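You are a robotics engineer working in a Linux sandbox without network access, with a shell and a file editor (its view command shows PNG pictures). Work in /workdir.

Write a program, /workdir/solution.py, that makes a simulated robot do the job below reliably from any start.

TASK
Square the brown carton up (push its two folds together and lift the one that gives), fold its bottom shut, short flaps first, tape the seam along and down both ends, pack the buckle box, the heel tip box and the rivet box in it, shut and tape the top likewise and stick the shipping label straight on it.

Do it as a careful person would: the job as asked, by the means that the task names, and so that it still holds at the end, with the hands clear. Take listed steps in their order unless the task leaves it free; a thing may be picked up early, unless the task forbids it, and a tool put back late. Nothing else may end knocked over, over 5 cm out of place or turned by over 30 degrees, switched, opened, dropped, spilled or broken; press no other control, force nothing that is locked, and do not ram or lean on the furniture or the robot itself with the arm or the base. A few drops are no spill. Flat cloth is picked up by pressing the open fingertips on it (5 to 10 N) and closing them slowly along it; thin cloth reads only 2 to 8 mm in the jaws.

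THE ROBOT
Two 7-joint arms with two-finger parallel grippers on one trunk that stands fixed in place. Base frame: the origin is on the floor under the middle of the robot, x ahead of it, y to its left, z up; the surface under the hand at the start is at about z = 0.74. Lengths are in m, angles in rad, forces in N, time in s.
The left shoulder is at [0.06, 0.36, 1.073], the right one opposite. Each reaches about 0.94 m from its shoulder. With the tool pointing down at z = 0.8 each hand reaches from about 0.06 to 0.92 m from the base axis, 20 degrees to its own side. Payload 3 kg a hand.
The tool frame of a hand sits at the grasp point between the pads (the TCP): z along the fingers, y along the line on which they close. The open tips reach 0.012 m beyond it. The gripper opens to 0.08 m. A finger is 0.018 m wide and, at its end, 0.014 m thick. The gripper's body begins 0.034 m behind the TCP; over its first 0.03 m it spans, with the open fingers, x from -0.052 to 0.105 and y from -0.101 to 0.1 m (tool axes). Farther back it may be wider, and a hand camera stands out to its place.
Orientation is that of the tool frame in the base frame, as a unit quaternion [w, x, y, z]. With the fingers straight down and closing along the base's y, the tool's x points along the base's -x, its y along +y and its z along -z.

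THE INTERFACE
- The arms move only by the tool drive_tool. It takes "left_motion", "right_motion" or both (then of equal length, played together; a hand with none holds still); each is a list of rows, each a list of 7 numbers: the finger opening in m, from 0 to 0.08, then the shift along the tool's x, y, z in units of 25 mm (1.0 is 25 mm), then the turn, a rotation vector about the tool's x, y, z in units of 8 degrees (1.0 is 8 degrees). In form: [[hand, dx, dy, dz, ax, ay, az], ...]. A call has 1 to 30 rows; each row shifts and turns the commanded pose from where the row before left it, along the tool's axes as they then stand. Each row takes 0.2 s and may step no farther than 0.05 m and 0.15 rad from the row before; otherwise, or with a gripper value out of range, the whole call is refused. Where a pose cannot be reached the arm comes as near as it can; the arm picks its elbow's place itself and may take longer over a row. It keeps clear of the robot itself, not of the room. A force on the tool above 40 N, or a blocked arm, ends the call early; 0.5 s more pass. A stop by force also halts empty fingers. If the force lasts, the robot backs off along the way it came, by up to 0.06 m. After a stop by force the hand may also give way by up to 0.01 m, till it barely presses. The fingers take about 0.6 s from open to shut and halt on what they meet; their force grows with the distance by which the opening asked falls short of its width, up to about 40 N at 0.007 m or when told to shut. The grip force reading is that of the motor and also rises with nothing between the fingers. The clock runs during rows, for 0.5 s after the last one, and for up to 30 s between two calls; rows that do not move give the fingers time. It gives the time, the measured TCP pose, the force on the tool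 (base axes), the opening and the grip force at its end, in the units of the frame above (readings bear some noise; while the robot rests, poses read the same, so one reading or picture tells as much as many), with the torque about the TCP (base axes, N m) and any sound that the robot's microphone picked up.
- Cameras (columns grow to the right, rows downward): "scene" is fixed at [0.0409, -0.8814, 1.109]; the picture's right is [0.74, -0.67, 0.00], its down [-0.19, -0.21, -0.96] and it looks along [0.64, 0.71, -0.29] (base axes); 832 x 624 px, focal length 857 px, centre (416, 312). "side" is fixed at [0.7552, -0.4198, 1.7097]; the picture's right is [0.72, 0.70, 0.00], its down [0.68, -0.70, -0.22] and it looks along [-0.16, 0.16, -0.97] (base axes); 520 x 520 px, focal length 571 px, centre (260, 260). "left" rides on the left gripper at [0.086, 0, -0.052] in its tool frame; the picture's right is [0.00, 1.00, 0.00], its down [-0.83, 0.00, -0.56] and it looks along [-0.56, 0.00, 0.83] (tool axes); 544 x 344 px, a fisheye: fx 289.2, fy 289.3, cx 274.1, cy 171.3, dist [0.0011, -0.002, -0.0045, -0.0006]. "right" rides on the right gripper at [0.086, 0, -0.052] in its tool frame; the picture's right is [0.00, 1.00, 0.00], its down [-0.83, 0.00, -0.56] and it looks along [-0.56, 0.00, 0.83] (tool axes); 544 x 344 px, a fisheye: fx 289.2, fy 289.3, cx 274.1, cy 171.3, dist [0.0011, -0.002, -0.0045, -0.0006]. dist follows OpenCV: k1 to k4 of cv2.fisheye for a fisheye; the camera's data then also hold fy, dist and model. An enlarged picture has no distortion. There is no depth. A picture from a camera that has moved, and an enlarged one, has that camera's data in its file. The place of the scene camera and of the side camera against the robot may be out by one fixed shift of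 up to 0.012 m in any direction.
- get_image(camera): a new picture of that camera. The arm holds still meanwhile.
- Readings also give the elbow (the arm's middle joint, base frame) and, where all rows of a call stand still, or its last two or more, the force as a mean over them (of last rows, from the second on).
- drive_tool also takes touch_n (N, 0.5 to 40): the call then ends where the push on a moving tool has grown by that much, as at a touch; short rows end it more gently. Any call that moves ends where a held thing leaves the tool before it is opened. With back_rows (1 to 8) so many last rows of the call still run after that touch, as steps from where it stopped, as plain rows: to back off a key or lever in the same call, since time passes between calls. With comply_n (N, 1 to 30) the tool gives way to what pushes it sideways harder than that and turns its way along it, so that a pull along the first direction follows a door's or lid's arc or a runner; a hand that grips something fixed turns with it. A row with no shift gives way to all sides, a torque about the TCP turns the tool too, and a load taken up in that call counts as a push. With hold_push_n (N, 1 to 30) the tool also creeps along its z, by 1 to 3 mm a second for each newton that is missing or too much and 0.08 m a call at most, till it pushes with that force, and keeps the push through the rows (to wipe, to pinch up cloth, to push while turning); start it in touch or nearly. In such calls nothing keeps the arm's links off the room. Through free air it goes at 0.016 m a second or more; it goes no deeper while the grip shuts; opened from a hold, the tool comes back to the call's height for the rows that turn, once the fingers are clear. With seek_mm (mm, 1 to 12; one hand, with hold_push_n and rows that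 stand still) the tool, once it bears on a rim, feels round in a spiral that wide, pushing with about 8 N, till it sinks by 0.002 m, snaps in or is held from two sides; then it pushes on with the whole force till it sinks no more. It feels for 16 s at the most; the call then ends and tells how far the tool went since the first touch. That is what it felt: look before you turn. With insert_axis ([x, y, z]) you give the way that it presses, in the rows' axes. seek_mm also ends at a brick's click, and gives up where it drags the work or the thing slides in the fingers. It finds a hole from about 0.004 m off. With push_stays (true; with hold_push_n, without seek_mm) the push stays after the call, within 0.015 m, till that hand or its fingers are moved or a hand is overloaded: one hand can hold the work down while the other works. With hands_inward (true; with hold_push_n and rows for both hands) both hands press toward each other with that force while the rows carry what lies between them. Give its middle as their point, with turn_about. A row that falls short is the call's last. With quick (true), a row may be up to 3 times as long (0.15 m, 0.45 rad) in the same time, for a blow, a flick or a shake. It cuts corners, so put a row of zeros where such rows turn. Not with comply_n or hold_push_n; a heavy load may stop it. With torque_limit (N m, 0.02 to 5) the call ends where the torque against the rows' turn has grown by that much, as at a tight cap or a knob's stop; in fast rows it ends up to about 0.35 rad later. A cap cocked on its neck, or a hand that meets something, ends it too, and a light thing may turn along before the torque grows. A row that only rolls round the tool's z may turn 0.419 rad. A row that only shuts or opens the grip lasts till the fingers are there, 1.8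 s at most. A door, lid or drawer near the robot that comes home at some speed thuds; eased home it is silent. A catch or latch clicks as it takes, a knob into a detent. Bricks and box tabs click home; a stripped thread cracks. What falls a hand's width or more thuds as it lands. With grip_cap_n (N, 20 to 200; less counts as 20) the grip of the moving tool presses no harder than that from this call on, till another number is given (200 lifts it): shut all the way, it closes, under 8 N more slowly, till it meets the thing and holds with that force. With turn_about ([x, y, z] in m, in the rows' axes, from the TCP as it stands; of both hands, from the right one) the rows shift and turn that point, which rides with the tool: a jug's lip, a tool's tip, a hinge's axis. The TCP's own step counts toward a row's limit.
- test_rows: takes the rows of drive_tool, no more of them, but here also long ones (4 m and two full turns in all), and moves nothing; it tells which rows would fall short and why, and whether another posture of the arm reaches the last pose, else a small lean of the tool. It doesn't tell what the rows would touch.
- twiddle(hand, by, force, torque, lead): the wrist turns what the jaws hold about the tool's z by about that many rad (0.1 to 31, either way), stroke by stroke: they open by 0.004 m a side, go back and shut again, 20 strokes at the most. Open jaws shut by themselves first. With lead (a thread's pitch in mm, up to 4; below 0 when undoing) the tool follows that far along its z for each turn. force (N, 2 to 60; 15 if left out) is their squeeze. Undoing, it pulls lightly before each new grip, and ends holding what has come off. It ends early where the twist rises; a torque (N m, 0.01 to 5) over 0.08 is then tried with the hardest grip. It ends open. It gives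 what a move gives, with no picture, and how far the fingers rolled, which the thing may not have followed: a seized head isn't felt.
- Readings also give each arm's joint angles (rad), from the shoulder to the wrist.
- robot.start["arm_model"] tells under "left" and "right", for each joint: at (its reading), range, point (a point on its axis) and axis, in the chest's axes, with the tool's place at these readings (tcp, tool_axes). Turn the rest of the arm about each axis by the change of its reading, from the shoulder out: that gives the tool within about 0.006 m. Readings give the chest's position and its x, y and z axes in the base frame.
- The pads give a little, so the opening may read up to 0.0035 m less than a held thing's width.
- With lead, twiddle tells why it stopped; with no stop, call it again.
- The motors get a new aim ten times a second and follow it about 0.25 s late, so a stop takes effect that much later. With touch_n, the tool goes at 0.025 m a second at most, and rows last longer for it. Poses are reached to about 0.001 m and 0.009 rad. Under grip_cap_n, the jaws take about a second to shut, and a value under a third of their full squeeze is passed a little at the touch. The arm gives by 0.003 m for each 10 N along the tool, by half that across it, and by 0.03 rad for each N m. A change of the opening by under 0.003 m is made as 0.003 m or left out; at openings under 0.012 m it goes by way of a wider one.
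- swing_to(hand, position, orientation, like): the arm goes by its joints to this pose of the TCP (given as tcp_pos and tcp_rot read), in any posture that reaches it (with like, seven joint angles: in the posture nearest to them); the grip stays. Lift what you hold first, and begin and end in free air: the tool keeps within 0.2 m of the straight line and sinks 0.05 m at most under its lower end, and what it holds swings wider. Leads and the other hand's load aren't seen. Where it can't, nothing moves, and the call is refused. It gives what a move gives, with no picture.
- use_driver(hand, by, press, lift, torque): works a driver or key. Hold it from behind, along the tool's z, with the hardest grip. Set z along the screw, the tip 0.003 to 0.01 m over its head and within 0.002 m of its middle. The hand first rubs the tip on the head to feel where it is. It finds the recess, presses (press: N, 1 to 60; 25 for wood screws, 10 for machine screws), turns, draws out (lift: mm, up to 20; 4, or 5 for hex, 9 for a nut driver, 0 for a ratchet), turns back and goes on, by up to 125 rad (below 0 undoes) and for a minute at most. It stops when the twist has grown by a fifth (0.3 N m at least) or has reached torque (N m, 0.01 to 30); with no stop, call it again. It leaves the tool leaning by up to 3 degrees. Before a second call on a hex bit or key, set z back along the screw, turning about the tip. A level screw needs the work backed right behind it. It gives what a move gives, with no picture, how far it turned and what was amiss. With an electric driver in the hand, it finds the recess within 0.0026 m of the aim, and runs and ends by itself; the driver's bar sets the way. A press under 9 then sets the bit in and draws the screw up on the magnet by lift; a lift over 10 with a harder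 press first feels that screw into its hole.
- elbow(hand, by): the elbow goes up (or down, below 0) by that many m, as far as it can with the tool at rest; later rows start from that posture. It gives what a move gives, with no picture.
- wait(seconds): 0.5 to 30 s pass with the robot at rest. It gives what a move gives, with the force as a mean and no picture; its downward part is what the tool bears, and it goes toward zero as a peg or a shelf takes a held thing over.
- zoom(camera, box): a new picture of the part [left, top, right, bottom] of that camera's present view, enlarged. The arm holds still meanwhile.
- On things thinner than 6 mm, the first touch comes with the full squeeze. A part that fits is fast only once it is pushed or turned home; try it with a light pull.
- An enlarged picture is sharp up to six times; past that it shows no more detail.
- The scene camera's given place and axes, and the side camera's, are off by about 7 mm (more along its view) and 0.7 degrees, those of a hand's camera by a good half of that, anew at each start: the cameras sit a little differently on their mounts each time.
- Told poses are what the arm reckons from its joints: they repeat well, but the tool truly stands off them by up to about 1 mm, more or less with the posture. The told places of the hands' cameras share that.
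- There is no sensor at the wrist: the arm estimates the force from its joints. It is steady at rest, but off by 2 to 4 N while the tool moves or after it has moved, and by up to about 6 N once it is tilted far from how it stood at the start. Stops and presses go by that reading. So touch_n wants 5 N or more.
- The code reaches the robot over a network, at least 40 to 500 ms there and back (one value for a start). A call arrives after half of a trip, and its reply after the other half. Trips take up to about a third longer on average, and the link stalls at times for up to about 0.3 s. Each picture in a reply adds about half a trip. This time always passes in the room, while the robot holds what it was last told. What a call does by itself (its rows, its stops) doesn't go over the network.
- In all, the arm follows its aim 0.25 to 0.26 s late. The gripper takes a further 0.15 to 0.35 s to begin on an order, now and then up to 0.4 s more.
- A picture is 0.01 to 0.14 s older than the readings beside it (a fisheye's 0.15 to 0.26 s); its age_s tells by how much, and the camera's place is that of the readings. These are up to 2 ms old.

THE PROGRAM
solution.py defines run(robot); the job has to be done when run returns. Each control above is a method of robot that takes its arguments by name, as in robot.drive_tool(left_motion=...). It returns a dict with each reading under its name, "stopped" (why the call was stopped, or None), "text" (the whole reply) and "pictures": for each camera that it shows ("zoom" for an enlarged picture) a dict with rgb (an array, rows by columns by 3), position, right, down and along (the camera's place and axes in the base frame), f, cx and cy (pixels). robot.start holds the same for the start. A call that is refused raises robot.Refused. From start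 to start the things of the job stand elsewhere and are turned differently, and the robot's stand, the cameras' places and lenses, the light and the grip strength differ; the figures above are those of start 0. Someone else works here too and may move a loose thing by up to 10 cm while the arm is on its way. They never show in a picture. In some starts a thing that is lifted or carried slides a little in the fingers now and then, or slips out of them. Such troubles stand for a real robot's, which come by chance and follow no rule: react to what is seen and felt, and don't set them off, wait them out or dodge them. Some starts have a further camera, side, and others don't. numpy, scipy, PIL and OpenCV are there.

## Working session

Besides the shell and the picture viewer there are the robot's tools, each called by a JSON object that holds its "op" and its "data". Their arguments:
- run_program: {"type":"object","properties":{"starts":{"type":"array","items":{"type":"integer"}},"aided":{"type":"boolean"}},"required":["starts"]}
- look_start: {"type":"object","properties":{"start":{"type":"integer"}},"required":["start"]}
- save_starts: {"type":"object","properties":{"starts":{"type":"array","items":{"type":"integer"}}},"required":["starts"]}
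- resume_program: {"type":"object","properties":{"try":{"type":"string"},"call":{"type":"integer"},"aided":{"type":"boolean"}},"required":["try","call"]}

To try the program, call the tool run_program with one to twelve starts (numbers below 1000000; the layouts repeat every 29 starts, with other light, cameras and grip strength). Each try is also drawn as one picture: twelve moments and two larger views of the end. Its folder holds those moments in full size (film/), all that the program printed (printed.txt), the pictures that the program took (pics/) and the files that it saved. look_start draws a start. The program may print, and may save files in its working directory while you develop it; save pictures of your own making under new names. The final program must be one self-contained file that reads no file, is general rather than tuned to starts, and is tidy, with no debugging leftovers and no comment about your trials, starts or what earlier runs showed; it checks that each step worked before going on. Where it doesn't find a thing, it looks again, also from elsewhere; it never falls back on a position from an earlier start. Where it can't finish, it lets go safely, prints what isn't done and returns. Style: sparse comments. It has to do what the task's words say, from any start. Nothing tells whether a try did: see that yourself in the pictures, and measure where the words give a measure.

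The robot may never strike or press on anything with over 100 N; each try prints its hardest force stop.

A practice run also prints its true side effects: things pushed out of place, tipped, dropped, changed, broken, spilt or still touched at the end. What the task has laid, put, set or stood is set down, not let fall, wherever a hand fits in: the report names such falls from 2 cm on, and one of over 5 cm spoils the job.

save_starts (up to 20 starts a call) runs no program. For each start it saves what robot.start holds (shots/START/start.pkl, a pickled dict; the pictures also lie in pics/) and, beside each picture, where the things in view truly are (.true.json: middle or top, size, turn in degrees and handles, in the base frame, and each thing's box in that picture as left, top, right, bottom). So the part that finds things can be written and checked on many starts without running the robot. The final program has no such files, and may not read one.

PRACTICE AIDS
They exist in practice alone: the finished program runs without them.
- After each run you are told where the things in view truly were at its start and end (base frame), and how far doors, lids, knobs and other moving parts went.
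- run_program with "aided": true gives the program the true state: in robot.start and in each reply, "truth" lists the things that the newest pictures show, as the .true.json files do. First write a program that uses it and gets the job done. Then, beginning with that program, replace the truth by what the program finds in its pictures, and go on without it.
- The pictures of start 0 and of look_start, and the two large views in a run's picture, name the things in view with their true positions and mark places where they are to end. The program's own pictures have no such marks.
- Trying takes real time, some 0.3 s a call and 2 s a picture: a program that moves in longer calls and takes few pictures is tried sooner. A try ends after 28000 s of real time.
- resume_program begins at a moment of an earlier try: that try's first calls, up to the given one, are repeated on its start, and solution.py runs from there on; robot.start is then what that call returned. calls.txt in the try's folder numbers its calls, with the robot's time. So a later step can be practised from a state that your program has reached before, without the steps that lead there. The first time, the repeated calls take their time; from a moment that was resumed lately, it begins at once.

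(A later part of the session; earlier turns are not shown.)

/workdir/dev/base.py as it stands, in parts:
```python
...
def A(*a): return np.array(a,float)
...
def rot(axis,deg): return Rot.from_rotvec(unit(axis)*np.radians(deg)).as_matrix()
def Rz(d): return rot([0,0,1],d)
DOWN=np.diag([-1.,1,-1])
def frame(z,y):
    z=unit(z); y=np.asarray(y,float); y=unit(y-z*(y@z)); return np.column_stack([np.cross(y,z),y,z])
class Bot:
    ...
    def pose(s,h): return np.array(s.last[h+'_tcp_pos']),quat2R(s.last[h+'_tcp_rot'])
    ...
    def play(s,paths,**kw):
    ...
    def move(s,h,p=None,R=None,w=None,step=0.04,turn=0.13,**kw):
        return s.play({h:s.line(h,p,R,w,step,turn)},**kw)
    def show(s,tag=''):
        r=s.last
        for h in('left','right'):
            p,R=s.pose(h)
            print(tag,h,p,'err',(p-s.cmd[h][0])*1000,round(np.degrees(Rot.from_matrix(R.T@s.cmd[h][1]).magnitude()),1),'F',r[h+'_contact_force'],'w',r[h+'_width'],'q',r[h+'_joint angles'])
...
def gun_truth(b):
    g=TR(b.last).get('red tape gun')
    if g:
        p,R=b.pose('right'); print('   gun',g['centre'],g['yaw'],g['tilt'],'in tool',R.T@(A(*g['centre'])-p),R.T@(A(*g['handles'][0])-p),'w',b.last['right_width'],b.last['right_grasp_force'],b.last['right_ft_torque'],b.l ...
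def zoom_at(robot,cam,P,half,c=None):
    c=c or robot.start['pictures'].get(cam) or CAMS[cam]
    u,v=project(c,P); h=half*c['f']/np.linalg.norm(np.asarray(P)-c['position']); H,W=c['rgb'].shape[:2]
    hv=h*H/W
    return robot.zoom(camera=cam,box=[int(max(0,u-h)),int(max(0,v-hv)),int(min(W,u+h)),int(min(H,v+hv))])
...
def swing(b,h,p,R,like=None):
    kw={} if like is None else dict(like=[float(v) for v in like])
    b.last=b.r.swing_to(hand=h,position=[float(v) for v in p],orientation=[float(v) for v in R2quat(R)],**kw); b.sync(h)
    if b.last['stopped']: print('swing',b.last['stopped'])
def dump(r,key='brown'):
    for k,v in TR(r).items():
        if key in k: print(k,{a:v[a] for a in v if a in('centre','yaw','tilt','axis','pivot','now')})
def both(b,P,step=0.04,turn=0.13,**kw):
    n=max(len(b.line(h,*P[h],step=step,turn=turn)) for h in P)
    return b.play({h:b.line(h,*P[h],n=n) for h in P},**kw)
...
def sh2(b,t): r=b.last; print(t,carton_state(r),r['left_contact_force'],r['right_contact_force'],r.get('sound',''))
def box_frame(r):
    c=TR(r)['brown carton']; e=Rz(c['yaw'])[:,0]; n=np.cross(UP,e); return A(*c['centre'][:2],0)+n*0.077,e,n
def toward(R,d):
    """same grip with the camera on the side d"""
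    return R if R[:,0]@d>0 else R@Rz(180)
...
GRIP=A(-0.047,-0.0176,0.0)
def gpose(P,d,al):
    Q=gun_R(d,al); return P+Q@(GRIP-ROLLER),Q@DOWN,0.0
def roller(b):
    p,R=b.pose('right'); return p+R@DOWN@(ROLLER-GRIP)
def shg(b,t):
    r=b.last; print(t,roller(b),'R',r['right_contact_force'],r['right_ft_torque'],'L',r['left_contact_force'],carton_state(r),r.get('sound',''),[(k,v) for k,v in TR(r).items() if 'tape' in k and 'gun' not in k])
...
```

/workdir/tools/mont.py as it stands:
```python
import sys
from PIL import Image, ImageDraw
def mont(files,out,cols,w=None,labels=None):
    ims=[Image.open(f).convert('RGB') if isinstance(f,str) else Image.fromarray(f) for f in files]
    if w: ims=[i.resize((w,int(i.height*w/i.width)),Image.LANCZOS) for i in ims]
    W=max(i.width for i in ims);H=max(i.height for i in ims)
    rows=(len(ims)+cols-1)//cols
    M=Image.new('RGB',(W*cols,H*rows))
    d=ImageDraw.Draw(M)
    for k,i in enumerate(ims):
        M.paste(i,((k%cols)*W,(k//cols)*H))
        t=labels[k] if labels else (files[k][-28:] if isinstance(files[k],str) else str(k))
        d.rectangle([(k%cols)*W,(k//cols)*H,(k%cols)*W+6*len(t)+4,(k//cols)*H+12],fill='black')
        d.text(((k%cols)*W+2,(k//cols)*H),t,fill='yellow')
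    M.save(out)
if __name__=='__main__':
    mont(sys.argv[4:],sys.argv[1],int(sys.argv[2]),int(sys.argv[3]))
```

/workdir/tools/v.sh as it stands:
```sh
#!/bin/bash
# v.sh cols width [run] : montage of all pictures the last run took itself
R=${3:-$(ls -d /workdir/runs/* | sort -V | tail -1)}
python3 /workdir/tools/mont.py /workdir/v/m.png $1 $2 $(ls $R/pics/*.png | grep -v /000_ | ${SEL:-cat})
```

{"op": "resume_program", "data": {"try": "031_start0", "call": 204, "aided": true}}

```text
start 0: the program ran to its end; ended at 484 s after 29 calls; force stops 0; side effects: ct carton back bottom is still touched; ct gun is still touched; picture: runs/033_start0/film.png
truly, at the start (base frame, m): brown carton middle [0.55, -0.288, 0.742], turned -98.0 degrees; buckle box middle [0.436, 0.031, 0.766], turned 101.0 degrees; brown carton inside top [0.509, -0.282, 0.818], turned -98.0 degrees; heel tip box middle [0.522, 0.048, 0.767], turned 101.0 degrees; rivet box middle [0.604, 0.064, 0.764], turned 101.0 degrees; shipping label middle [0.722, -0.034, 0.815], turned -91.0 degrees; brown carton front bottom flap middle [0.465, -0.275, 0.742], turned to 0.0 degrees (shut 90.0, open 0.0); brown carton left bottom flap middle [0.473, -0.246, 0.748], turned to 0.0 degrees (shut 90.0, open 0.0); brown carton back bottom flap middle [0.444, -0.424, 0.751], turned to 0.0 degrees (shut 90.0, open 0.0); brown carton right bottom flap middle [0.443, -0.454, 0.744], turned to -0.0 degrees (shut 90.0, open 0.0); brown carton left wall middle [0.555, -0.258, 0.748], turned to 2.0 degrees (shut 90.0, open 0.0); brown carton back wall middle [0.529, -0.436, 0.751], turned to 178.0 degrees (shut 90.0, open 0.0); brown carton right wall middle [0.525, -0.466, 0.744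], turned to 2.0 degrees (shut 90.0, open 0.0); order board middle [0.521, 0.038, 0.744], turned 11.0 degrees; brown carton left top flap middle [0.636, -0.269, 0.748], turned to 0.0 degrees (shut 90.0, open 0.0); brown carton front top flap middle [0.636, -0.3, 0.742], turned to 0.0 degrees (shut 90.0, open 0.0)
truly, at the end (base frame, m): brown carton middle [0.552, -0.336, 0.864], turned 1.0 degrees; buckle box middle [0.436, 0.031, 0.766], turned 101.0 degrees; brown carton inside top [0.551, -0.259, 0.906], turned 1.0 degrees; heel tip box middle [0.522, 0.048, 0.767], turned 101.0 degrees; rivet box middle [0.604, 0.064, 0.764], turned 101.0 degrees; shipping label middle [0.722, -0.034, 0.815], turned -91.0 degrees; brown carton back bottom flap middle [0.551, -0.22, 0.912], turned to 89.9 degrees (shut 90.0, open 0.0); red tape gun middle [0.387, -0.266, 1.104], turned -99.0 degrees; brown carton back wall middle [0.55, -0.182, 0.864], turned to 90.2 degrees (shut 90.0, open 0.0); brown carton front bottom flap middle [0.551, -0.298, 0.912], turned to 89.9 degrees (shut 90.0, open 0.0); brown carton left bottom flap middle [0.482, -0.26, 0.908], turned to 89.7 degrees (shut 90.0, open 0.0); brown carton right wall middle [0.658, -0.257, 0.864], turned to 89.8 degrees (shut 90.0, open 0.0); brown carton left wall middle [0.444, -0.26, 0.864], turned to 89.8 degrees (shut 90.0, open 0.0); brown carton back top flap middle [0.55, -0.183, 0.778], turned to 0.7 degrees (shut 90.0, open 0.0); brown carton front top flap middle [0.552, -0.336, 0.778], turned to 0.2 degrees (shut 90.0, open 0.0); brown carton left top flap middle [0.444, -0.26, 0.782], turned to -0.0 degrees (shut 90.0, open 0.0)
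truly, parts that move: brown carton front bottom flap turns from 90 (shut) to 0 (open) degrees: 0 at the start, 0 to 89.9 on the way, 89.9 at the end; brown carton left bottom flap turns from 90 (shut) to 0 (open) degrees: 0 at the start, 0 to 89.7 on the way, 89.7 at the end; brown carton back bottom flap turns from 90 (shut) to 0 (open) degrees: 0 at the start, 0 to 89.9 on the way, 89.9 at the end; brown carton right bottom flap turns from 90 (shut) to 0 (open) degrees: -0 at the start, -0 to -0 on the way, -0 at the end; brown carton left wall turns from 90 (shut) to 0 (open) degrees: 2 at the start, 2 to 89.8 on the way, 89.8 at the end; brown carton back wall turns from 90 (shut) to 0 (open) degrees: 178 at the start, 90.2 to 178 on the way, 90.2 at the end; brown carton right wall turns from 90 (shut) to 0 (open) degrees: 2 at the start, 2 to 89.8 on the way, 89.8 at the end; brown carton left top flap turns from 90 (shut) to 0 (open) degrees: 0 at the start, 0 to 0 on the way, -0 at the end
.864] yaw1.0 tilt90 rw89.8 | B: l89.7 f89.9 b89.9 | T: l-0.0 f1.5   []
-0.1165,0.895,42 [ 0.4311 -0.2599  0.8905] R [-7.8, 1.0, -2.0] [-0.19, 0.94, -0.12] L [1.9, 1.1, 9.2] C[0.551, -0.337, 0.864] yaw1.0 tilt90 rw89.8 | B: l89.7 f89.9 b89.9 | T: l-0.0 f1.2   []
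-0.1165,0.880,42 [ 0.4316 -0.2596  0.8762] R [-7.6, 1.2, -1.4] [-0.19, 0.8, -0.2] L [2.2, 0.8, 8.8] C[0.551, -0.337, 0.864] yaw1.0 tilt90 rw89.8 | B: l89.7 f89.9 b89.9 | T: l-0.0 f1.2   []
-0.1165,0.865,42 [ 0.4317 -0.2596  0.8612] R [-6.9, 0.8, -0.9] [-0.13, 0.81, -0.1] L [2.2, 1.1, 8.8] C[0.551, -0.337, 0.864] yaw1.0 tilt90 rw89.8 | B: l89.7 f89.9 b89.9 | T: l-0.0 f1.1   []
 left [ 0.5713 -0.2242  0.9259] err [ 2.3 -0.2  2.9] 0.3 F [2.2, 1.1, 8.8] w 0.0504 q [0.787, 0.918, 0.11, 1.038, -0.093, 1.185, -0.677]
 right [ 0.316  -0.2598  1.0124] err [-0.1747  1.2    -5.5115] 0.7 F [-6.9, 0.8, -0.9] w 0.022 q [-0.101, -0.274, -0.36, 2.939, 1.121, 1.688, -0.374]
-0.1175,0.865,46 [ 0.4318 -0.2605  0.8618] R [-6.9, 1.7, -2.9] [-0.02, 0.51, -0.38] L [1.8, 2.0, 9.3] C[0.551, -0.337, 0.864] yaw1.0 tilt90 rw89.8 | B: l89.7 f89.9 b89.9 | T: l-0.0 f1.1 b0.3   []
-0.1175,0.865,50 [ 0.4301 -0.2603  0.862 ] R [-8.6, -0.1, -2.0] [-0.15, 0.58, -0.38] L [1.9, 1.1, 8.7] C[0.551, -0.337, 0.864] yaw1.0 tilt90 rw89.8 | B: l89.7 f89.9 b89.9 | T: l-0.0 f1.0 b0.4   []
-0.1175,0.865,54 [ 0.4292 -0.2599  0.8614] R [-9.9, 0.7, -1.7] [-0.01, 0.96, -0.24] L [3.4, 1.6, 8.6] C[0.551, -0.337, 0.864] yaw1.0 tilt90 rw89.8 | B: l89.7 f89.9 b89.9 | T: l-0.0 f0.9 b0.5   []
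-0.1175,0.865,58 [ 0.4293 -0.2589  0.8634] R [-15.8, 1.2, 0.8] [0.08, 0.6, -0.16] L [10.2, 2.1, 8.3] C[0.556, -0.334, 0.864] yaw1.0 tilt90 rw89.8 | B: l89.7 f89.9 b89.9 | T: l-0.0 f0.5 b1.5   []
-0.1175,0.865,62 [ 0.4259 -0.2591  0.8653] R [-30.5, -2.1, 9.9] [0.14, 0.62, -0.07] L [19.9, 2.8, 6.1] C[0.56, -0.332, 0.864] yaw1.0 tilt90 rw89.8 | B: l89.7 f89.9 b89.9 | T: l-0.0 f-0.2 b3.0   []
-0.1300,0.865,62 [ 0.4229 -0.2616  0.8635] R [-2.2, -0.2, -2.1] [0.01, 0.09, -0.26] L [2.2, 1.5, 8.3] C[0.551, -0.337, 0.864] yaw1.0 tilt90 rw89.8 | B: l89.7 f89.9 b89.9 | T: l-0.0 f0.1 b0.1   []
-0.1600,0.875,62 [ 0.3933 -0.2614  0.8734] R [-2.6, 0.2, -2.5] [0.0, 0.08, -0.29] L [2.8, 1.3, 7.9] C[0.551, -0.337, 0.864] yaw1.0 tilt90 rw89.8 | B: l89.7 f89.9 b89.9 | T: l-0.0 f0.2 b0.1   []
-0.1600,0.970,75 [ 0.3823 -0.264   0.9627] R [-12.8, -1.0, -16.4] [-0.48, 1.21, -0.19] L [-0.4, -0.6, 2.3] C[0.552, -0.336, 0.864] yaw1.0 tilt90 rw89.8 | B: l89.7 f89.9 b89.9 | T: l-0.0 f0.2 b0.6   []
```

```bash
cd /workdir; R=$(ls -d runs/* | sort -V | tail -1); cut -c1-150 $R/printed.txt | head -12; SEL="tail -4" tools/v.sh 2 560
```

```text
0.0400,0.922,100 [ 0.5895 -0.2618  0.9252] R [-1.9, 0.7, 4.8] [-0.14, 0.26, -0.06] L [-1.5, 1.6, 4.8] C[0.549, -0.336, 0.864] yaw0.0 tilt90 rw89.8 | B
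left off [ 0.5895 -0.2614  0.9252] R [-2.0, 1.3, 6.3] [-0.17, 0.26, -0.24] L [0.9, 0.9, -0.5] C[0.549, -0.336, 0.864] yaw0.0 tilt90 rw89.8 | B: l89.7 
-0.0200,0.922,75 [ 0.535  -0.2602  0.9256] R [-1.4, 1.9, 9.7] [-0.1, -0.41, -0.11] L [0.6, 1.2, -0.8] C[0.549, -0.336, 0.864] yaw0.0 tilt90 rw89.8 | B
-0.0850,0.922,42 [ 0.4697 -0.2602  0.9256] R [-1.6, 1.6, 5.4] [-0.21, -0.68, -0.2] L [0.2, 1.5, -1.4] C[0.549, -0.336, 0.864] yaw0.0 tilt90 rw89.8 | B
left on [ 0.4693 -0.2612  0.9253] R [-3.3, -0.2, 5.8] [-0.25, -0.66, -0.4] L [-1.2, 3.4, 9.4] C[0.549, -0.337, 0.864] yaw0.0 tilt90 rw89.8 | B: l89.7 
-0.1080,0.922,42 [ 0.4472 -0.2597  0.925 ] R [-2.0, 1.4, 5.2] [-0.1, -0.77, -0.19] L [-0.2, 2.2, 9.3] C[0.549, -0.337, 0.864] yaw0.0 tilt90 rw89.8 | B
-0.1180,0.919,42 [ 0.4314 -0.2601  0.9158] R [-4.2, 1.0, -1.5] [-0.23, 0.2, -0.28] L [-0.3, 1.9, 9.1] C[0.549, -0.337, 0.864] yaw0.0 tilt90 rw89.8 | B
-0.1220,0.912,42 [ 0.4285 -0.2605  0.9101] R [-5.2, 1.6, -1.0] [-0.24, 0.43, -0.16] L [-0.2, 1.8, 9.2] C[0.549, -0.337, 0.864] yaw0.0 tilt90 rw89.8 | 
-0.1200,0.903,42 [ 0.4288 -0.2599  0.8998] R [-7.4, 1.8, -0.7] [-0.19, 0.62, -0.31] L [0.3, 1.3, 9.1] C[0.55, -0.337, 0.864] yaw1.0 tilt90 rw89.8 | B:
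-0.1165,0.895,42 [ 0.4311 -0.2599  0.8905] R [-7.8, 1.0, -2.0] [-0.19, 0.94, -0.12] L [1.9, 1.1, 9.2] C[0.551, -0.337, 0.864] yaw1.0 tilt90 rw89.8 | B
-0.1165,0.880,42 [ 0.4316 -0.2596  0.8762] R [-7.6, 1.2, -1.4] [-0.19, 0.8, -0.2] L [2.2, 0.8, 8.8] C[0.551, -0.337, 0.864] yaw1.0 tilt90 rw89.8 | B: 
-0.1165,0.865,42 [ 0.4317 -0.2596  0.8612] R [-6.9, 0.8, -0.9] [-0.13, 0.81, -0.1] L [2.2, 1.1, 8.8] C[0.551, -0.337, 0.864] yaw1.0 tilt90 rw89.8 | B:
```

View /workdir/v/m.png

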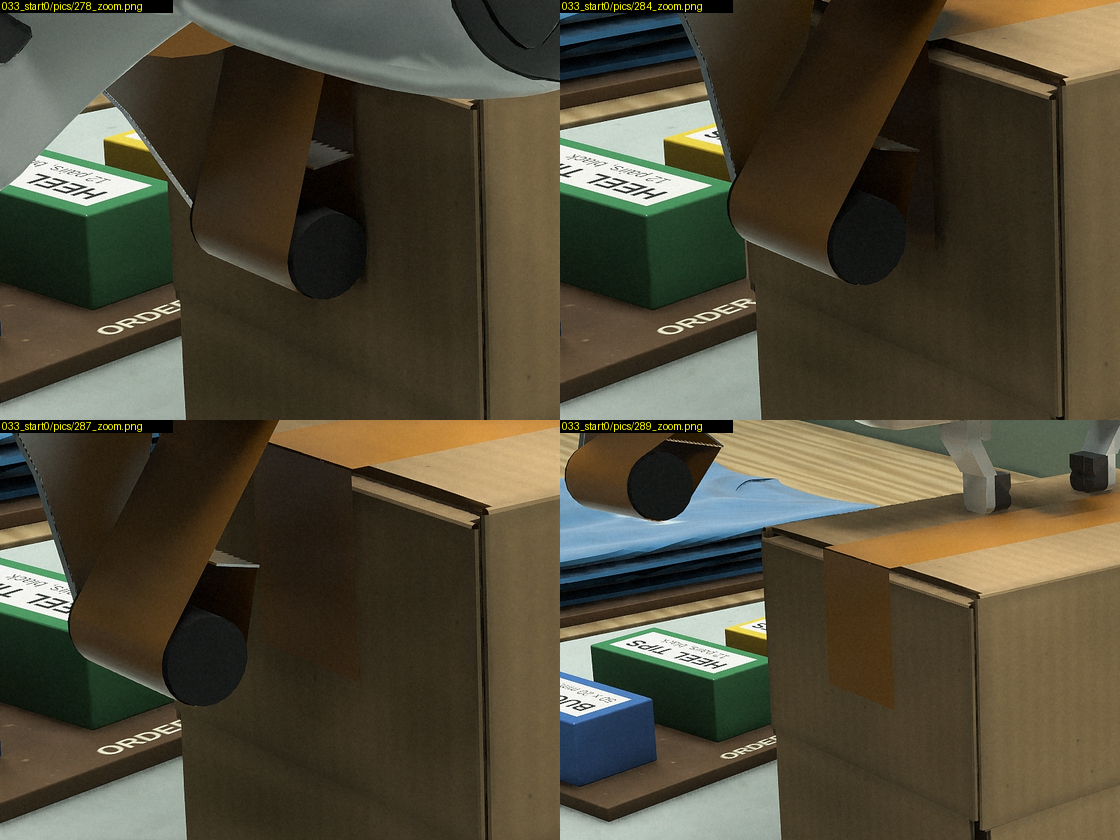

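```bash
cd /workdir; tail -16 runs/033_start0/calls.txt | tr '\n' ';'
cat > dev/e1.py <<'EOF'
def run(robot):
    b=Bot(robot); b.w['left']=0.05; b.w['right']=0.0
    c,e,n=A(0.549,-0.259,0),A(1,0,0),A(0,1,0)
    off=A(0.001,-0.002,0.003)
    def go(x,z,al=100,step=0.005): 
        P0=go.P; a0=go.a; P=c+e*x+UP*z+off; k=int(max(np.linalg.norm(P-P0)/step,abs(al-a0)/3))+1
        b.play({'right':[gpose(P0+(P-P0)*i/k,-e,a0+(al-a0)*i/k) for i in range(1,k+1)]}); go.P,go.a=P,al; shg(b,f'{x:.4f},{z:.3f},{al}')
        print([l for l in b.last['text'].split('\n') if not l.startswith(('left_','right_','chest','clock'))])
    go.P=roller(b)+A(0.001,-0.002,0.003); go.a=42
    sc=robot.get_image(camera='scene')['pictures']['scene']
    go(-0.13,0.865,42)
    zoom_at(robot,'scene',c-e*0.11+UP*0.88,0.08,sc)
    go(-0.15,0.88,42)
    zoom_at(robot,'scene',c-e*0.11+UP*0.88,0.08,sc)
    go(-0.15,0.95,42)
    zoom_at(robot,'scene',c-e*0.11+UP*0.9,0.12,sc)
EOF
cat dev/base.py dev/cam.py dev/e1.py > solution.py
```

```text
218 465.1 s drive_tool;219 466.6 s drive_tool;220 468.1 s drive_tool;221 469.1 s drive_tool;222 469.3 s zoom;223 470.6 s drive_tool;224 471.7 s drive_tool;225 472.9 s drive_tool;226 474.1 s drive_tool;227 475.2 s drive_tool;228 475.5 s zoom;229 476.9 s drive_tool;230 479.1 s drive_tool;231 479.3 s zoom;232 484.0 s drive_tool;233 484.2 s zoom;
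```

{"op": "resume_program", "data": {"try": "033_start0", "call": 222, "aided": true}}

```text
start 0: the program ran to its end; ended at 478 s after 7 calls; force stops 0; side effects: ct carton back bottom is still touched; ct gun is still touched; picture: runs/034_start0/film.png
truly, at the start (base frame, m): brown carton middle [0.55, -0.288, 0.742], turned -98.0 degrees; buckle box middle [0.436, 0.031, 0.766], turned 101.0 degrees; brown carton inside top [0.509, -0.282, 0.818], turned -98.0 degrees; heel tip box middle [0.522, 0.048, 0.767], turned 101.0 degrees; rivet box middle [0.604, 0.064, 0.764], turned 101.0 degrees; shipping label middle [0.722, -0.034, 0.815], turned -91.0 degrees; brown carton front bottom flap middle [0.465, -0.275, 0.742], turned to 0.0 degrees (shut 90.0, open 0.0); brown carton left bottom flap middle [0.473, -0.246, 0.748], turned to 0.0 degrees (shut 90.0, open 0.0); brown carton back bottom flap middle [0.444, -0.424, 0.751], turned to 0.0 degrees (shut 90.0, open 0.0); brown carton right bottom flap middle [0.443, -0.454, 0.744], turned to -0.0 degrees (shut 90.0, open 0.0); brown carton left wall middle [0.555, -0.258, 0.748], turned to 2.0 degrees (shut 90.0, open 0.0); brown carton back wall middle [0.529, -0.436, 0.751], turned to 178.0 degrees (shut 90.0, open 0.0); brown carton right wall middle [0.525, -0.466, 0.744], turned to 2.0 degrees (shut 90.0, open 0.0); order board middle [0.521, 0.038, 0.744], turned 11.0 degrees; brown carton left top flap middle [0.636, -0.269, 0.748], turned to 0.0 degrees (shut 90.0, open 0.0); brown carton front top flap middle [0.636, -0.3, 0.742], turned to 0.0 degrees (shut 90.0, open 0.0)
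truly, at the end (base frame, m): brown carton middle [0.551, -0.337, 0.864], turned 1.0 degrees; buckle box middle [0.436, 0.031, 0.766], turned 101.0 degrees; brown carton inside top [0.55, -0.26, 0.906], turned 1.0 degrees; heel tip box middle [0.522, 0.048, 0.767], turned 101.0 degrees; rivet box middle [0.604, 0.064, 0.764], turned 101.0 degrees; shipping label middle [0.722, -0.034, 0.815], turned -91.0 degrees; brown carton back bottom flap middle [0.55, -0.221, 0.912], turned to 89.9 degrees (shut 90.0, open 0.0); red tape gun middle [0.329, -0.263, 1.084], turned -1.0 degrees; brown carton back wall middle [0.549, -0.183, 0.864], turned to 90.2 degrees (shut 90.0, open 0.0); brown carton front bottom flap middle [0.55, -0.299, 0.912], turned to 89.9 degrees (shut 90.0, open 0.0); brown carton left bottom flap middle [0.481, -0.261, 0.908], turned to 89.7 degrees (shut 90.0, open 0.0); brown carton right wall middle [0.657, -0.259, 0.864], turned to 89.8 degrees (shut 90.0, open 0.0); brown carton left wall middle [0.443, -0.261, 0.864], turned to 89.8 degrees (shut 90.0, open 0.0); brown carton back top flap middle [0.549, -0.183, 0.778], turned to 0.3 degrees (shut 90.0, open 0.0); brown carton front top flap middle [0.551, -0.336, 0.778], turned to 1.1 degrees (shut 90.0, open 0.0); brown carton left top flap middle [0.443, -0.261, 0.782], turned to -0.0 degrees (shut 90.0, open 0.0)
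truly, parts that move: brown carton front bottom flap turns from 90 (shut) to 0 (open) degrees: 0 at the start, 0 to 89.9 on the way, 89.9 at the end; brown carton left bottom flap turns from 90 (shut) to 0 (open) degrees: 0 at the start, 0 to 89.7 on the way, 89.7 at the end; brown carton back bottom flap turns from 90 (shut) to 0 (open) degrees: 0 at the start, 0 to 89.9 on the way, 89.9 at the end; brown carton right bottom flap turns from 90 (shut) to 0 (open) degrees: -0 at the start, -0 to -0 on the way, -0 at the end; brown carton left wall turns from 90 (shut) to 0 (open) degrees: 2 at the start, 2 to 89.8 on the way, 89.8 at the end; brown carton back wall turns from 90 (shut) to 0 (open) degrees: 178 at the start, 90.2 to 178 on the way, 90.2 at the end; brown carton right wall turns from 90 (shut) to 0 (open) degrees: 2 at the start, 2 to 89.8 on the way, 89.8 at the end; brown carton left top flap turns from 90 (shut) to 0 (open) degrees: 0 at the start, 0 to 0 on the way, -0 at the end
-0.1300,0.865,42 [ 0.4241 -0.2625  0.8697] R [-2.8, 1.0, -1.3] [-0.17, 0.16, -0.28] L [2.1, 1.5, 8.9] C[0.551, -0.337, 0.864] yaw1.0 tilt90 rw89.8 | B: l89.7 f89.9 b89.9 | T: l-0.0 f1.1 b0.3   []
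["right joints allow a turn about the tool's z of: [2.443, -3.316]", 'stops so far: 7, the hardest at 56 N']
-0.1500,0.880,42 [ 0.4044 -0.2622  0.8842] R [-1.7, 0.9, -1.9] [0.05, 0.29, -0.23] L [1.8, 0.6, 8.8] C[0.551, -0.337, 0.864] yaw1.0 tilt90 rw89.8 | B: l89.7 f89.9 b89.9 | T: l-0.0 f1.2 b0.2   []
["right joints allow a turn about the tool's z of: [2.443, -3.142]", 'stops so far: 7, the hardest at 56 N']
-0.1500,0.950,42 [ 0.4029 -0.2622  0.9541] R [-3.3, 0.9, -2.6] [-0.03, 0.23, -0.37] L [1.9, 1.3, 9.2] C[0.551, -0.337, 0.864] yaw1.0 tilt90 rw89.8 | B: l89.7 f89.9 b89.9 | T: l-0.0 f1.1 b0.3   []
["right joints allow a turn about the tool's z of: [2.269, -3.491]", 'stops so far: 7, the hardest at 56 N']
```

```bash
cd /workdir; SEL="tail -3" tools/v.sh 3 480
```

```text
(no output)
```

View /workdir/v/m.png

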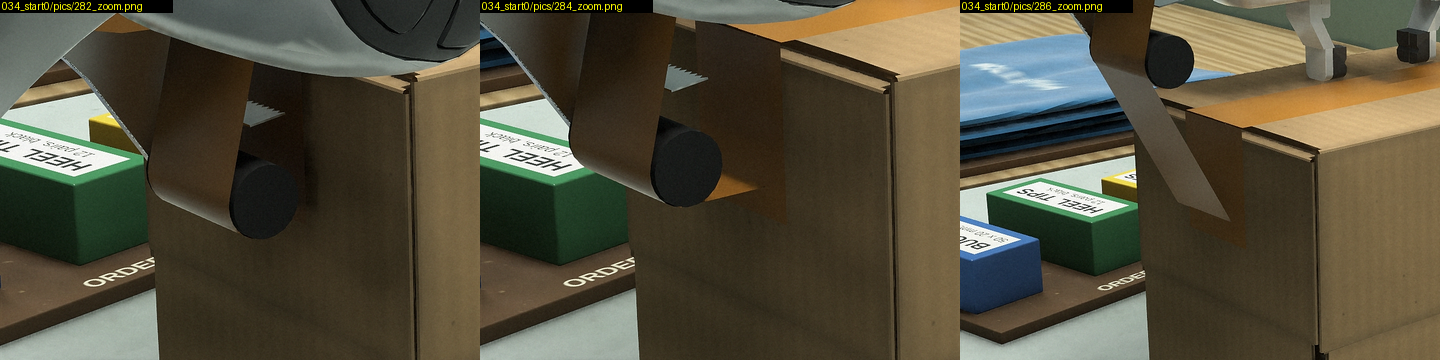

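```bash
cd /workdir
python3 - <<'EOF'
s=open('/workdir/dev/e1.py').read()
s=s[:s.index("    go(-0.13,0.865,42)")].replace("        print([l for l","        0 and print([l for l")+'''    go(-0.122,0.865,42)
    p,R=b.pose('left'); b.move('left',p+UP*0.01); b.move('left',p+UP*0.01+e*0.02+n*0.01,toward(frame(-UP,n),-e)@Rz(0),0.03) if 0 else None
    b.move('left',p+UP*0.01+e*0.035+n*0.025); b.move('left',p-UP*0.003+e*0.035+n*0.025,step=0.005)
    for al in(42,46,50,54,58,62):
        go(-0.1175,0.865,al); zoom_at(robot,'scene',c-e*0.115+UP*0.875,0.04,sc)
'''
open('/workdir/dev/e1.py','w').write(s)
EOF
cat dev/base.py dev/cam.py dev/e1.py > solution.py
```

```text
(no output)
```

{"op": "resume_program", "data": {"try": "033_start0", "call": 222, "aided": true}}

```text
start 0: the program ran to its end; ended at 483 s after 17 calls; force stops 0; side effects: ct carton back bottom is still touched; ct gun is still touched; picture: runs/035_start0/film.png
truly, at the start (base frame, m): brown carton middle [0.55, -0.288, 0.742], turned -98.0 degrees; buckle box middle [0.436, 0.031, 0.766], turned 101.0 degrees; brown carton inside top [0.509, -0.282, 0.818], turned -98.0 degrees; heel tip box middle [0.522, 0.048, 0.767], turned 101.0 degrees; rivet box middle [0.604, 0.064, 0.764], turned 101.0 degrees; shipping label middle [0.722, -0.034, 0.815], turned -91.0 degrees; brown carton front bottom flap middle [0.465, -0.275, 0.742], turned to 0.0 degrees (shut 90.0, open 0.0); brown carton left bottom flap middle [0.473, -0.246, 0.748], turned to 0.0 degrees (shut 90.0, open 0.0); brown carton back bottom flap middle [0.444, -0.424, 0.751], turned to 0.0 degrees (shut 90.0, open 0.0); brown carton right bottom flap middle [0.443, -0.454, 0.744], turned to -0.0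 degrees (shut 90.0, open 0.0); brown carton left wall middle [0.555, -0.258, 0.748], turned to 2.0 degrees (shut 90.0, open 0.0); brown carton back wall middle [0.529, -0.436, 0.751], turned to 178.0 degrees (shut 90.0, open 0.0); brown carton right wall middle [0.525, -0.466, 0.744], turned to 2.0 degrees (shut 90.0, open 0.0); order board middle [0.521, 0.038, 0.744], turned 11.0 degrees; brown carton left top flap middle [0.636, -0.269, 0.748], turned to 0.0 degrees (shut 90.0, open 0.0); brown carton front top flap middle [0.636, -0.3, 0.742], turned to 0.0 degrees (shut 90.0, open 0.0)
truly, at the end (base frame, m): brown carton middle [0.555, -0.338, 0.864], turned 1.0 degrees; buckle box middle [0.436, 0.031, 0.766], turned 101.0 degrees; brown carton inside top [0.554, -0.261, 0.906], turned 1.0 degrees; heel tip box middle [0.522, 0.048, 0.767], turned 101.0 degrees; rivet box middle [0.604, 0.064, 0.764], turned 101.0 degrees; shipping label middle [0.722, -0.034, 0.815], turned -91.0 degrees; brown carton back bottom flap middle [0.553, -0.222, 0.912], turned to 89.9 degrees (shut 90.0, open 0.0); brown carton right bottom flap middle [0.623, -0.26, 0.908], turned to 89.7 degrees (shut 90.0, open 0.0); red tape gun middle [0.408, -0.263, 1.017], turned -1.0 degrees; brown carton back wall middle [0.553, -0.184, 0.864], turned to 90.2 degrees (shut 90.0, open 0.0); brown carton right wall middle [0.661, -0.259, 0.864], turned to 89.8 degrees (shut 90.0, open 0.0); brown carton front bottom flap middle [0.554, -0.3, 0.912], turned to 89.9 degrees (shut 90.0, open 0.0); brown carton left bottom flap middle [0.485, -0.262, 0.908], turned to 89.7 degrees (shut 90.0, open 0.0); brown carton back top flap middle [0.553, -0.184, 0.778], turned to 0.3 degrees (shut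 90.0, open 0.0); brown carton right top flap middle [0.661, -0.259, 0.782], turned to 0.0 degrees (shut 90.0, open 0.0); brown carton left wall middle [0.447, -0.263, 0.864], turned to 89.8 degrees (shut 90.0, open 0.0)
truly, parts that move: brown carton front bottom flap turns from 90 (shut) to 0 (open) degrees: 0 at the start, 0 to 89.9 on the way, 89.9 at the end; brown carton left bottom flap turns from 90 (shut) to 0 (open) degrees: 0 at the start, 0 to 89.7 on the way, 89.7 at the end; brown carton back bottom flap turns from 90 (shut) to 0 (open) degrees: 0 at the start, 0 to 89.9 on the way, 89.9 at the end; brown carton right bottom flap turns from 90 (shut) to 0 (open) degrees: -0 at the start, -0 to 89.7 on the way, 89.7 at the end; brown carton left wall turns from 90 (shut) to 0 (open) degrees: 2 at the start, 2 to 89.8 on the way, 89.8 at the end; brown carton back wall turns from 90 (shut) to 0 (open) degrees: 178 at the start, 90.2 to 178 on the way, 90.2 at the end; brown carton right wall turns from 90 (shut) to 0 (open) degrees: 2 at the start, 2 to 89.8 on the way, 89.8 at the end; brown carton left top flap turns from 90 (shut) to 0 (open) degrees: 0 at the start, 0 to 0 on the way, 0 at the end
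-0.1220,0.865,42 [ 0.4316 -0.2624  0.8699] R [-3.8, 0.9, -1.4] [-0.14, 0.29, -0.28] L [2.0, 1.3, 8.9] C[0.551, -0.337, 0.864] yaw1.0 tilt90 rw89.8 | B: l89.7 r89.7 f89.9 b89.9 | T: r0.0 b0.3   []
-0.1175,0.865,42 [ 0.4328 -0.2616  0.8684] R [-7.3, 0.8, -1.7] [-0.09, 0.75, -0.3] L [-1.2, 1.7, 12.2] C[0.552, -0.338, 0.864] yaw1.0 tilt90 rw89.8 | B: l89.7 r89.7 f89.9 b89.9 | T: r0.0 b-0.5   []
-0.1175,0.865,46 [ 0.433  -0.2617  0.8688] R [-6.8, 0.2, -2.0] [-0.12, 0.77, -0.29] L [-1.2, 1.2, 12.3] C[0.553, -0.338, 0.864] yaw1.0 tilt90 rw89.8 | B: l89.7 r89.7 f89.9 b89.9 | T: r0.0 b-0.5   []
-0.1175,0.865,50 [ 0.4331 -0.2607  0.8687] R [-7.9, 1.3, -1.1] [-0.23, 0.94, -0.3] L [1.5, 0.2, 11.2] C[0.553, -0.338, 0.864] yaw1.0 tilt90 rw89.8 | B: l89.7 r89.7 f89.9 b89.9 | T: r0.0 b-0.2   []
-0.1175,0.865,54 [ 0.4312 -0.2607  0.8689] R [-9.5, 0.8, -2.1] [-0.14, 0.91, -0.31] L [1.2, 0.8, 11.6] C[0.553, -0.338, 0.864] yaw1.0 tilt90 rw89.8 | B: l89.7 r89.7 f89.9 b89.9 | T: r0.0 b-0.1   []
-0.1175,0.865,58 [ 0.4303 -0.2616  0.8686] R [-8.4, 1.8, -1.0] [0.01, 0.95, -0.1] L [2.1, 0.5, 11.8] C[0.554, -0.338, 0.864] yaw1.0 tilt90 rw89.8 | B: l89.7 r89.7 f89.9 b89.9 | T: r0.0 b-0.0   []
-0.1175,0.865,62 [ 0.4303 -0.2616  0.8687] R [-9.6, 1.3, -0.3] [0.02, 1.09, -0.13] L [3.1, 0.6, 11.6] C[0.555, -0.338, 0.864] yaw1.0 tilt90 rw89.8 | B: l89.7 r89.7 f89.9 b89.9 | T: r0.0 b0.3   []
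```

```bash
cd /workdir; SEL="tail -6" tools/v.sh 3 440
```

```text
(no output)
```

View /workdir/v/m.png

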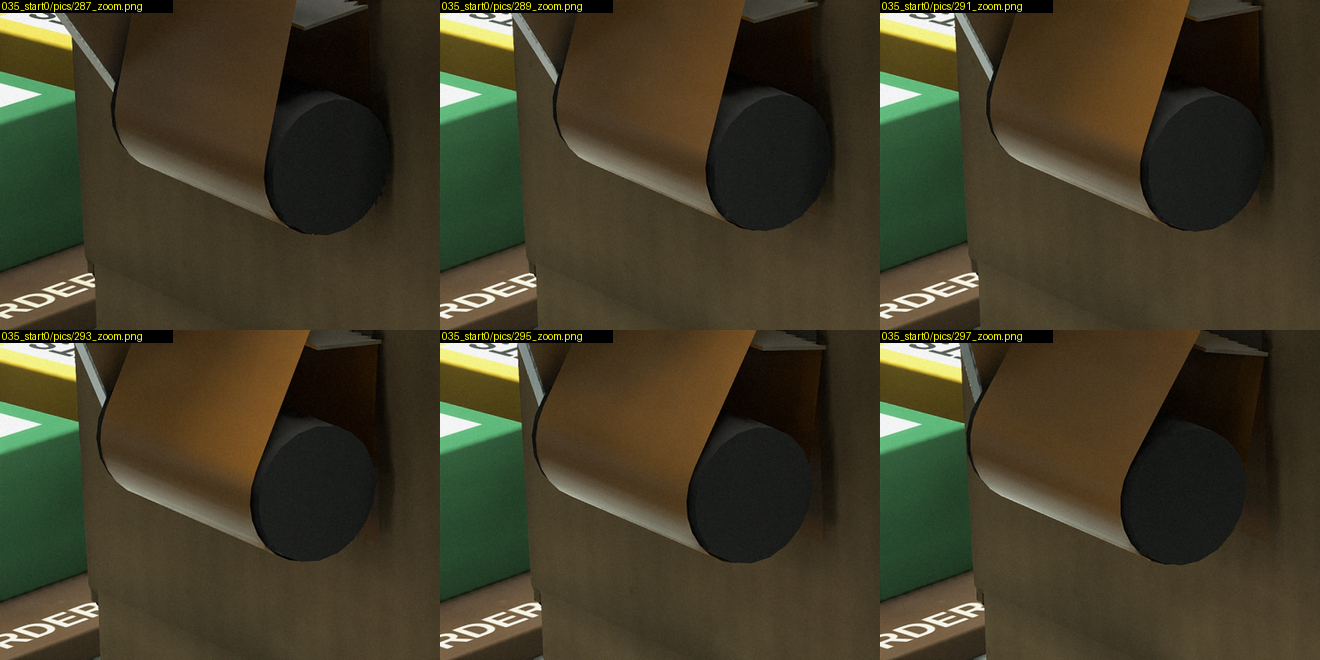

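```bash
cd /workdir; tail -1 runs/035_start0/calls.txt
cat > dev/e1.py <<'EOF'
def run(robot):
    b=Bot(robot); b.w['left']=0.05; b.w['right']=0.0
    def sh(t): sh2(b,t)
    c,e,n=A(0.554,-0.261,0),A(1,0,0),A(0,1,0)
    b.move('right',*gpose(c-e*0.14+UP*0.87,-e,60),step=0.01); b.move('right',*gpose(c-e*0.14+UP*0.88-n*0.15,-e,60),step=0.02)
    b.move('left',b.cmd['left'][0]+UP*0.03,step=0.01); b.move('left',b.cmd['left'][0]+UP*0.08+n*0.12)
    G=A(0.58,-0.684,0.769); Rg=Rz(-4); R=Rg@DOWN
    b.move('right',*gpose(c-e*0.05+UP*0.92-n*0.25,-e,60),step=0.02)
    b.move('right',G+Rg@GRIP+UP*0.2,R,step=0.02,turn=0.08); b.move('right',G+Rg@GRIP+UP*0.02,step=0.02); b.move('right',G+Rg@GRIP,step=0.004); gun_truth(b)
    b.move('right',w=0.05); b.move('right',G+Rg@GRIP+UP*0.25)
    c,e,n=box_frame(robot.get_image(camera='side')); print(c,e); gun_truth(b)
    S={'left':1,'right':-1}
    def clamp(P,half,t): return {h:(P+n*s*(half+0.012),rot(n,t-45)@toward(frame(-n*s,e),UP),0.04) for h,s in S.items()}
    P=c-e*0.03+UP*0.879
    for h,like in(('left',[0.1,0.7,0.5,1.8,1.8,1,0.6]),('right',[-0.2,0.5,-0.2,2,1.4,1.8,0.6])):
        p,R,w=clamp(P+UP*0.13,0.14,0)[h]; swing(b,h,p,R,like)
    b.show(); sh('swung')
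    both(b,clamp(P+UP*0.05,0.10,0)); both(b,clamp(P,0.10,0)); both(b,clamp(P,0.0795,0),step=0.005); sh('touch')
    both(b,clamp(P,0.075,0)); sh('clamp'); robot.get_image(camera='scene')
    P1=A(0.575,P[1],0.96)
    both(b,clamp(P+UP*0.02,0.075,0),step=0.005); sh('lift'); both(b,clamp(P1,0.075,0),step=0.015); sh('lift')
    for t in(30,60,90): both(b,clamp(P1,0.075,t),turn=0.08); sh(t)
    robot.get_image(camera='scene')
    P2=A(0.575,P[1],0.8785); both(b,clamp(P2+UP*0.015,0.075,90),step=0.015); both(b,clamp(P2,0.075,90),step=0.004); sh('down')
    both(b,clamp(P2,0.10,90),step=0.006); sh('free'); b.show(); both(b,clamp(P2+UP*0.13,0.14,90))
    robot.get_image(camera='scene'); dump(robot.get_image(camera='side'),'top flap')
EOF
cat dev/base.py dev/cam.py dev/e1.py > solution.py
```

```text
239 483.2 s zoom
```

{"op": "resume_program", "data": {"try": "035_start0", "call": 239, "aided": true}}

```text
start 0: the program ran to its end; ended at 536 s after 30 calls; force stops 0; side effects: none; picture: runs/036_start0/film.png
truly, at the start (base frame, m): brown carton middle [0.55, -0.288, 0.742], turned -98.0 degrees; buckle box middle [0.436, 0.031, 0.766], turned 101.0 degrees; brown carton inside top [0.509, -0.282, 0.818], turned -98.0 degrees; heel tip box middle [0.522, 0.048, 0.767], turned 101.0 degrees; rivet box middle [0.604, 0.064, 0.764], turned 101.0 degrees; shipping label middle [0.722, -0.034, 0.815], turned -91.0 degrees; brown carton front bottom flap middle [0.465, -0.275, 0.742], turned to 0.0 degrees (shut 90.0, open 0.0); brown carton left bottom flap middle [0.473, -0.246, 0.748], turned to 0.0 degrees (shut 90.0, open 0.0); brown carton back bottom flap middle [0.444, -0.424, 0.751], turned to 0.0 degrees (shut 90.0, open 0.0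); brown carton right bottom flap middle [0.443, -0.454, 0.744], turned to -0.0 degrees (shut 90.0, open 0.0); brown carton left wall middle [0.555, -0.258, 0.748], turned to 2.0 degrees (shut 90.0, open 0.0); brown carton back wall middle [0.529, -0.436, 0.751], turned to 178.0 degrees (shut 90.0, open 0.0); brown carton right wall middle [0.525, -0.466, 0.744], turned to 2.0 degrees (shut 90.0, open 0.0); order board middle [0.521, 0.038, 0.744], turned 11.0 degrees; brown carton left top flap middle [0.636, -0.269, 0.748], turned to 0.0 degrees (shut 90.0, open 0.0); brown carton front top flap middle [0.636, -0.3, 0.742], turned to 0.0 degrees (shut 90.0, open 0.0)
truly, at the end (base frame, m): brown carton middle [0.559, -0.338, 0.848], turned 91.0 degrees; buckle box middle [0.436, 0.031, 0.766], turned 101.0 degrees; heel tip box middle [0.522, 0.048, 0.767], turned 101.0 degrees; rivet box middle [0.604, 0.064, 0.764], turned 101.0 degrees; shipping label middle [0.722, -0.034, 0.815], turned -91.0 degrees; brown carton left wall middle [0.557, -0.262, 0.955], turned to 89.8 degrees (shut 90.0, open 0.0); brown carton back wall middle [0.556, -0.185, 0.849], turned to 90.2 degrees (shut 90.0, open 0.0); brown carton left bottom flap middle [0.602, -0.261, 0.917], turned to 89.7 degrees (shut 90.0, open 0.0); brown carton left top flap middle [0.475, -0.263, 0.955], turned to 0.0 degrees (shut 90.0, open 0.0); brown carton front bottom flap middle [0.607, -0.299, 0.849], turned to 89.8 degrees (shut 90.0, open 0.0); brown carton back bottom flap middle [0.605, -0.222, 0.849], turned to 89.8 degrees (shut 90.0, open 0.0); brown carton front top flap middle [0.473, -0.34, 0.848], turned to 0.8 degrees (shut 90.0, open 0.0); brown carton back top flap middle [0.47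, -0.187, 0.849], turned to 0.4 degrees (shut 90.0, open 0.0); order board middle [0.521, 0.038, 0.744], turned 11.0 degrees; brown carton right wall middle [0.557, -0.261, 0.742], turned to 89.8 degrees (shut 90.0, open 0.0); label feeder middle [0.76, -0.035, 0.777], turned -91.0 degrees
truly, parts that move: brown carton front bottom flap turns from 90 (shut) to 0 (open) degrees: 0 at the start, 0 to 89.9 on the way, 89.8 at the end; brown carton left bottom flap turns from 90 (shut) to 0 (open) degrees: 0 at the start, 0 to 89.7 on the way, 89.7 at the end; brown carton back bottom flap turns from 90 (shut) to 0 (open) degrees: 0 at the start, 0 to 89.9 on the way, 89.8 at the end; brown carton right bottom flap turns from 90 (shut) to 0 (open) degrees: -0 at the start, -0 to 89.7 on the way, 89.7 at the end; brown carton left wall turns from 90 (shut) to 0 (open) degrees: 2 at the start, 2 to 89.8 on the way, 89.8 at the end; brown carton back wall turns from 90 (shut) to 0 (open) degrees: 178 at the start, 90.2 to 178 on the way, 90.2 at the end; brown carton right wall turns from 90 (shut) to 0 (open) degrees: 2 at the start, 2 to 89.8 on the way, 89.8 at the end; brown carton left top flap turns from 90 (shut) to 0 (open) degrees: 0 at the start, 0 to 0 on the way, 0 at the end
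8 0.0175 0.    ]
   gun [0.59, -0.685, 0.769] -3.0 0 in tool [-0.0504  0.0177  0.2555] [ 0.0424 -0.0021  0.2534] w 0.05 0.0 [-0.14, 0.0, -0.07] [-0.2, 0.0, 0.1]
 left [ 0.5203 -0.1087  1.0091] err [-0.2 -0.1 -0.1] 0.1 F [0.9, -1.9, -1.7] w 0.0504 q [0.817, 0.37, -0.262, 2.138, 2.103, 1.293, -0.19]
 right [ 0.5259 -0.4125  1.0093] err [0. 0. 0.] 0.0 F [-3.8, 1.4, 1.5] w 0.05 q [-0.648, 0.386, 0.101, 2.1, 1.082, 1.883, -0.197]
swung C[0.554, -0.337, 0.864] yaw1.0 tilt90 rw89.8 | B: l89.7 r89.7 f89.9 b89.9 | T: l-0.0 f0.8 b0.6  [0.9, -1.9, -1.7] [-3.8, 1.4, 1.5] 
touch C[0.554, -0.337, 0.864] yaw1.0 tilt90 rw89.8 | B: l89.7 r89.7 f89.9 b89.9 | T: l-0.0 f0.8 b0.6  [1.9, -0.8, -2.1] [-3.5, 0.9, 1.7] 
clamp C[0.554, -0.337, 0.864] yaw1.0 tilt90 rw89.8 | B: l89.7 r89.7 f89.9 b89.9 | T: l-0.0 f0.8 b0.5  [1.3, 6.1, 0.0] [-3.7, -6.5, 1.6] 
lift C[0.555, -0.337, 0.884] yaw1.0 tilt90 rw89.8 | B: l89.7 r89.7 f89.8 b89.9 | T: l-0.0 f0.8 b0.4  [3.1, 4.9, -1.9] [-3.4, -5.4, 1.0] 
lift C[0.607, -0.337, 0.945] yaw1.0 tilt90 rw89.8 | B: l89.7 r89.7 f89.8 b89.9 | T: l-0.0 f0.8 b0.4  [1.8, 4.0, -0.8] [-4.1, -4.6, -0.4] 
30 C[0.595, -0.337, 0.931] yaw1.0 tilt90 rw89.8 | B: l89.7 r89.7 f89.8 b89.8 | T: l-0.0 f0.8 b0.4  [1.3, 4.4, -1.6] [-2.7, -4.5, 1.3] 
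60 C[0.579, -0.337, 0.926] yaw1.0 tilt90 rw89.8 | B: l89.7 r89.7 f89.8 b89.8 | T: l-0.0 f0.8 b0.4  [2.5, 5.2, -2.2] [-2.9, -5.1, 1.3] 
90 C[0.561, -0.338, 0.929] yaw177.0 tilt90 rw89.8 | B: l89.7 r89.7 f89.8 b89.8 | T: l-0.0 f0.8 b0.4  [2.1, 6.6, -1.4] [-3.0, -6.3, 2.1] 
down C[0.561, -0.338, 0.849] yaw172.0 tilt90 rw89.8 | B: l89.7 r89.7 f89.8 b89.8 | T: l-0.0 r0.0 f0.8 b0.4  [1.9, 5.4, 1.9] [-3.2, -5.9, 5.5] 
free C[0.559, -0.338, 0.848] yaw91.0 tilt90 rw89.8 | B: l89.7 r89.7 f89.8 b89.8 | T: l0.0 r0.2 f0.8 b0.4  [2.4, -2.4, -2.0] [-4.5, 1.5, 1.8] 
 left [ 0.5727 -0.1492  0.8782] err [-0.3453 -0.6476 -0.3   ] 0.3 F [2.4, -2.4, -2.0] w 0.0403 q [0.635, 0.792, -0.07, 1.792, 2.126, 1.304, 1.283]
 right [ 0.5768 -0.3733  0.8777] err [-0.1547 -0.7818 -0.8   ] 0.1 F [-4.5, 1.5, 1.8] w 0.0399 q [-0.48, 0.731, 0.054, 1.911, 1.15, 1.754, 1.255]
brown carton left top flap {'centre': [0.475, -0.263, 0.955], 'axis': [0.02, -1.0, 0.0], 'pivot': [0.513, -0.263, 0.955], 'now': 0.0}
brown carton front top flap {'centre': [0.473, -0.34, 0.848], 'axis': [0.0, 0.0, -1.0], 'pivot': [0.511, -0.339, 0.848], 'now': 0.8}
brown carton back top flap {'centre': [0.47, -0.187, 0.849], 'axis': [0.0, 0.0, 1.0], 'pivot': [0.508, -0.186, 0.849], 'now': 0.4}
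```

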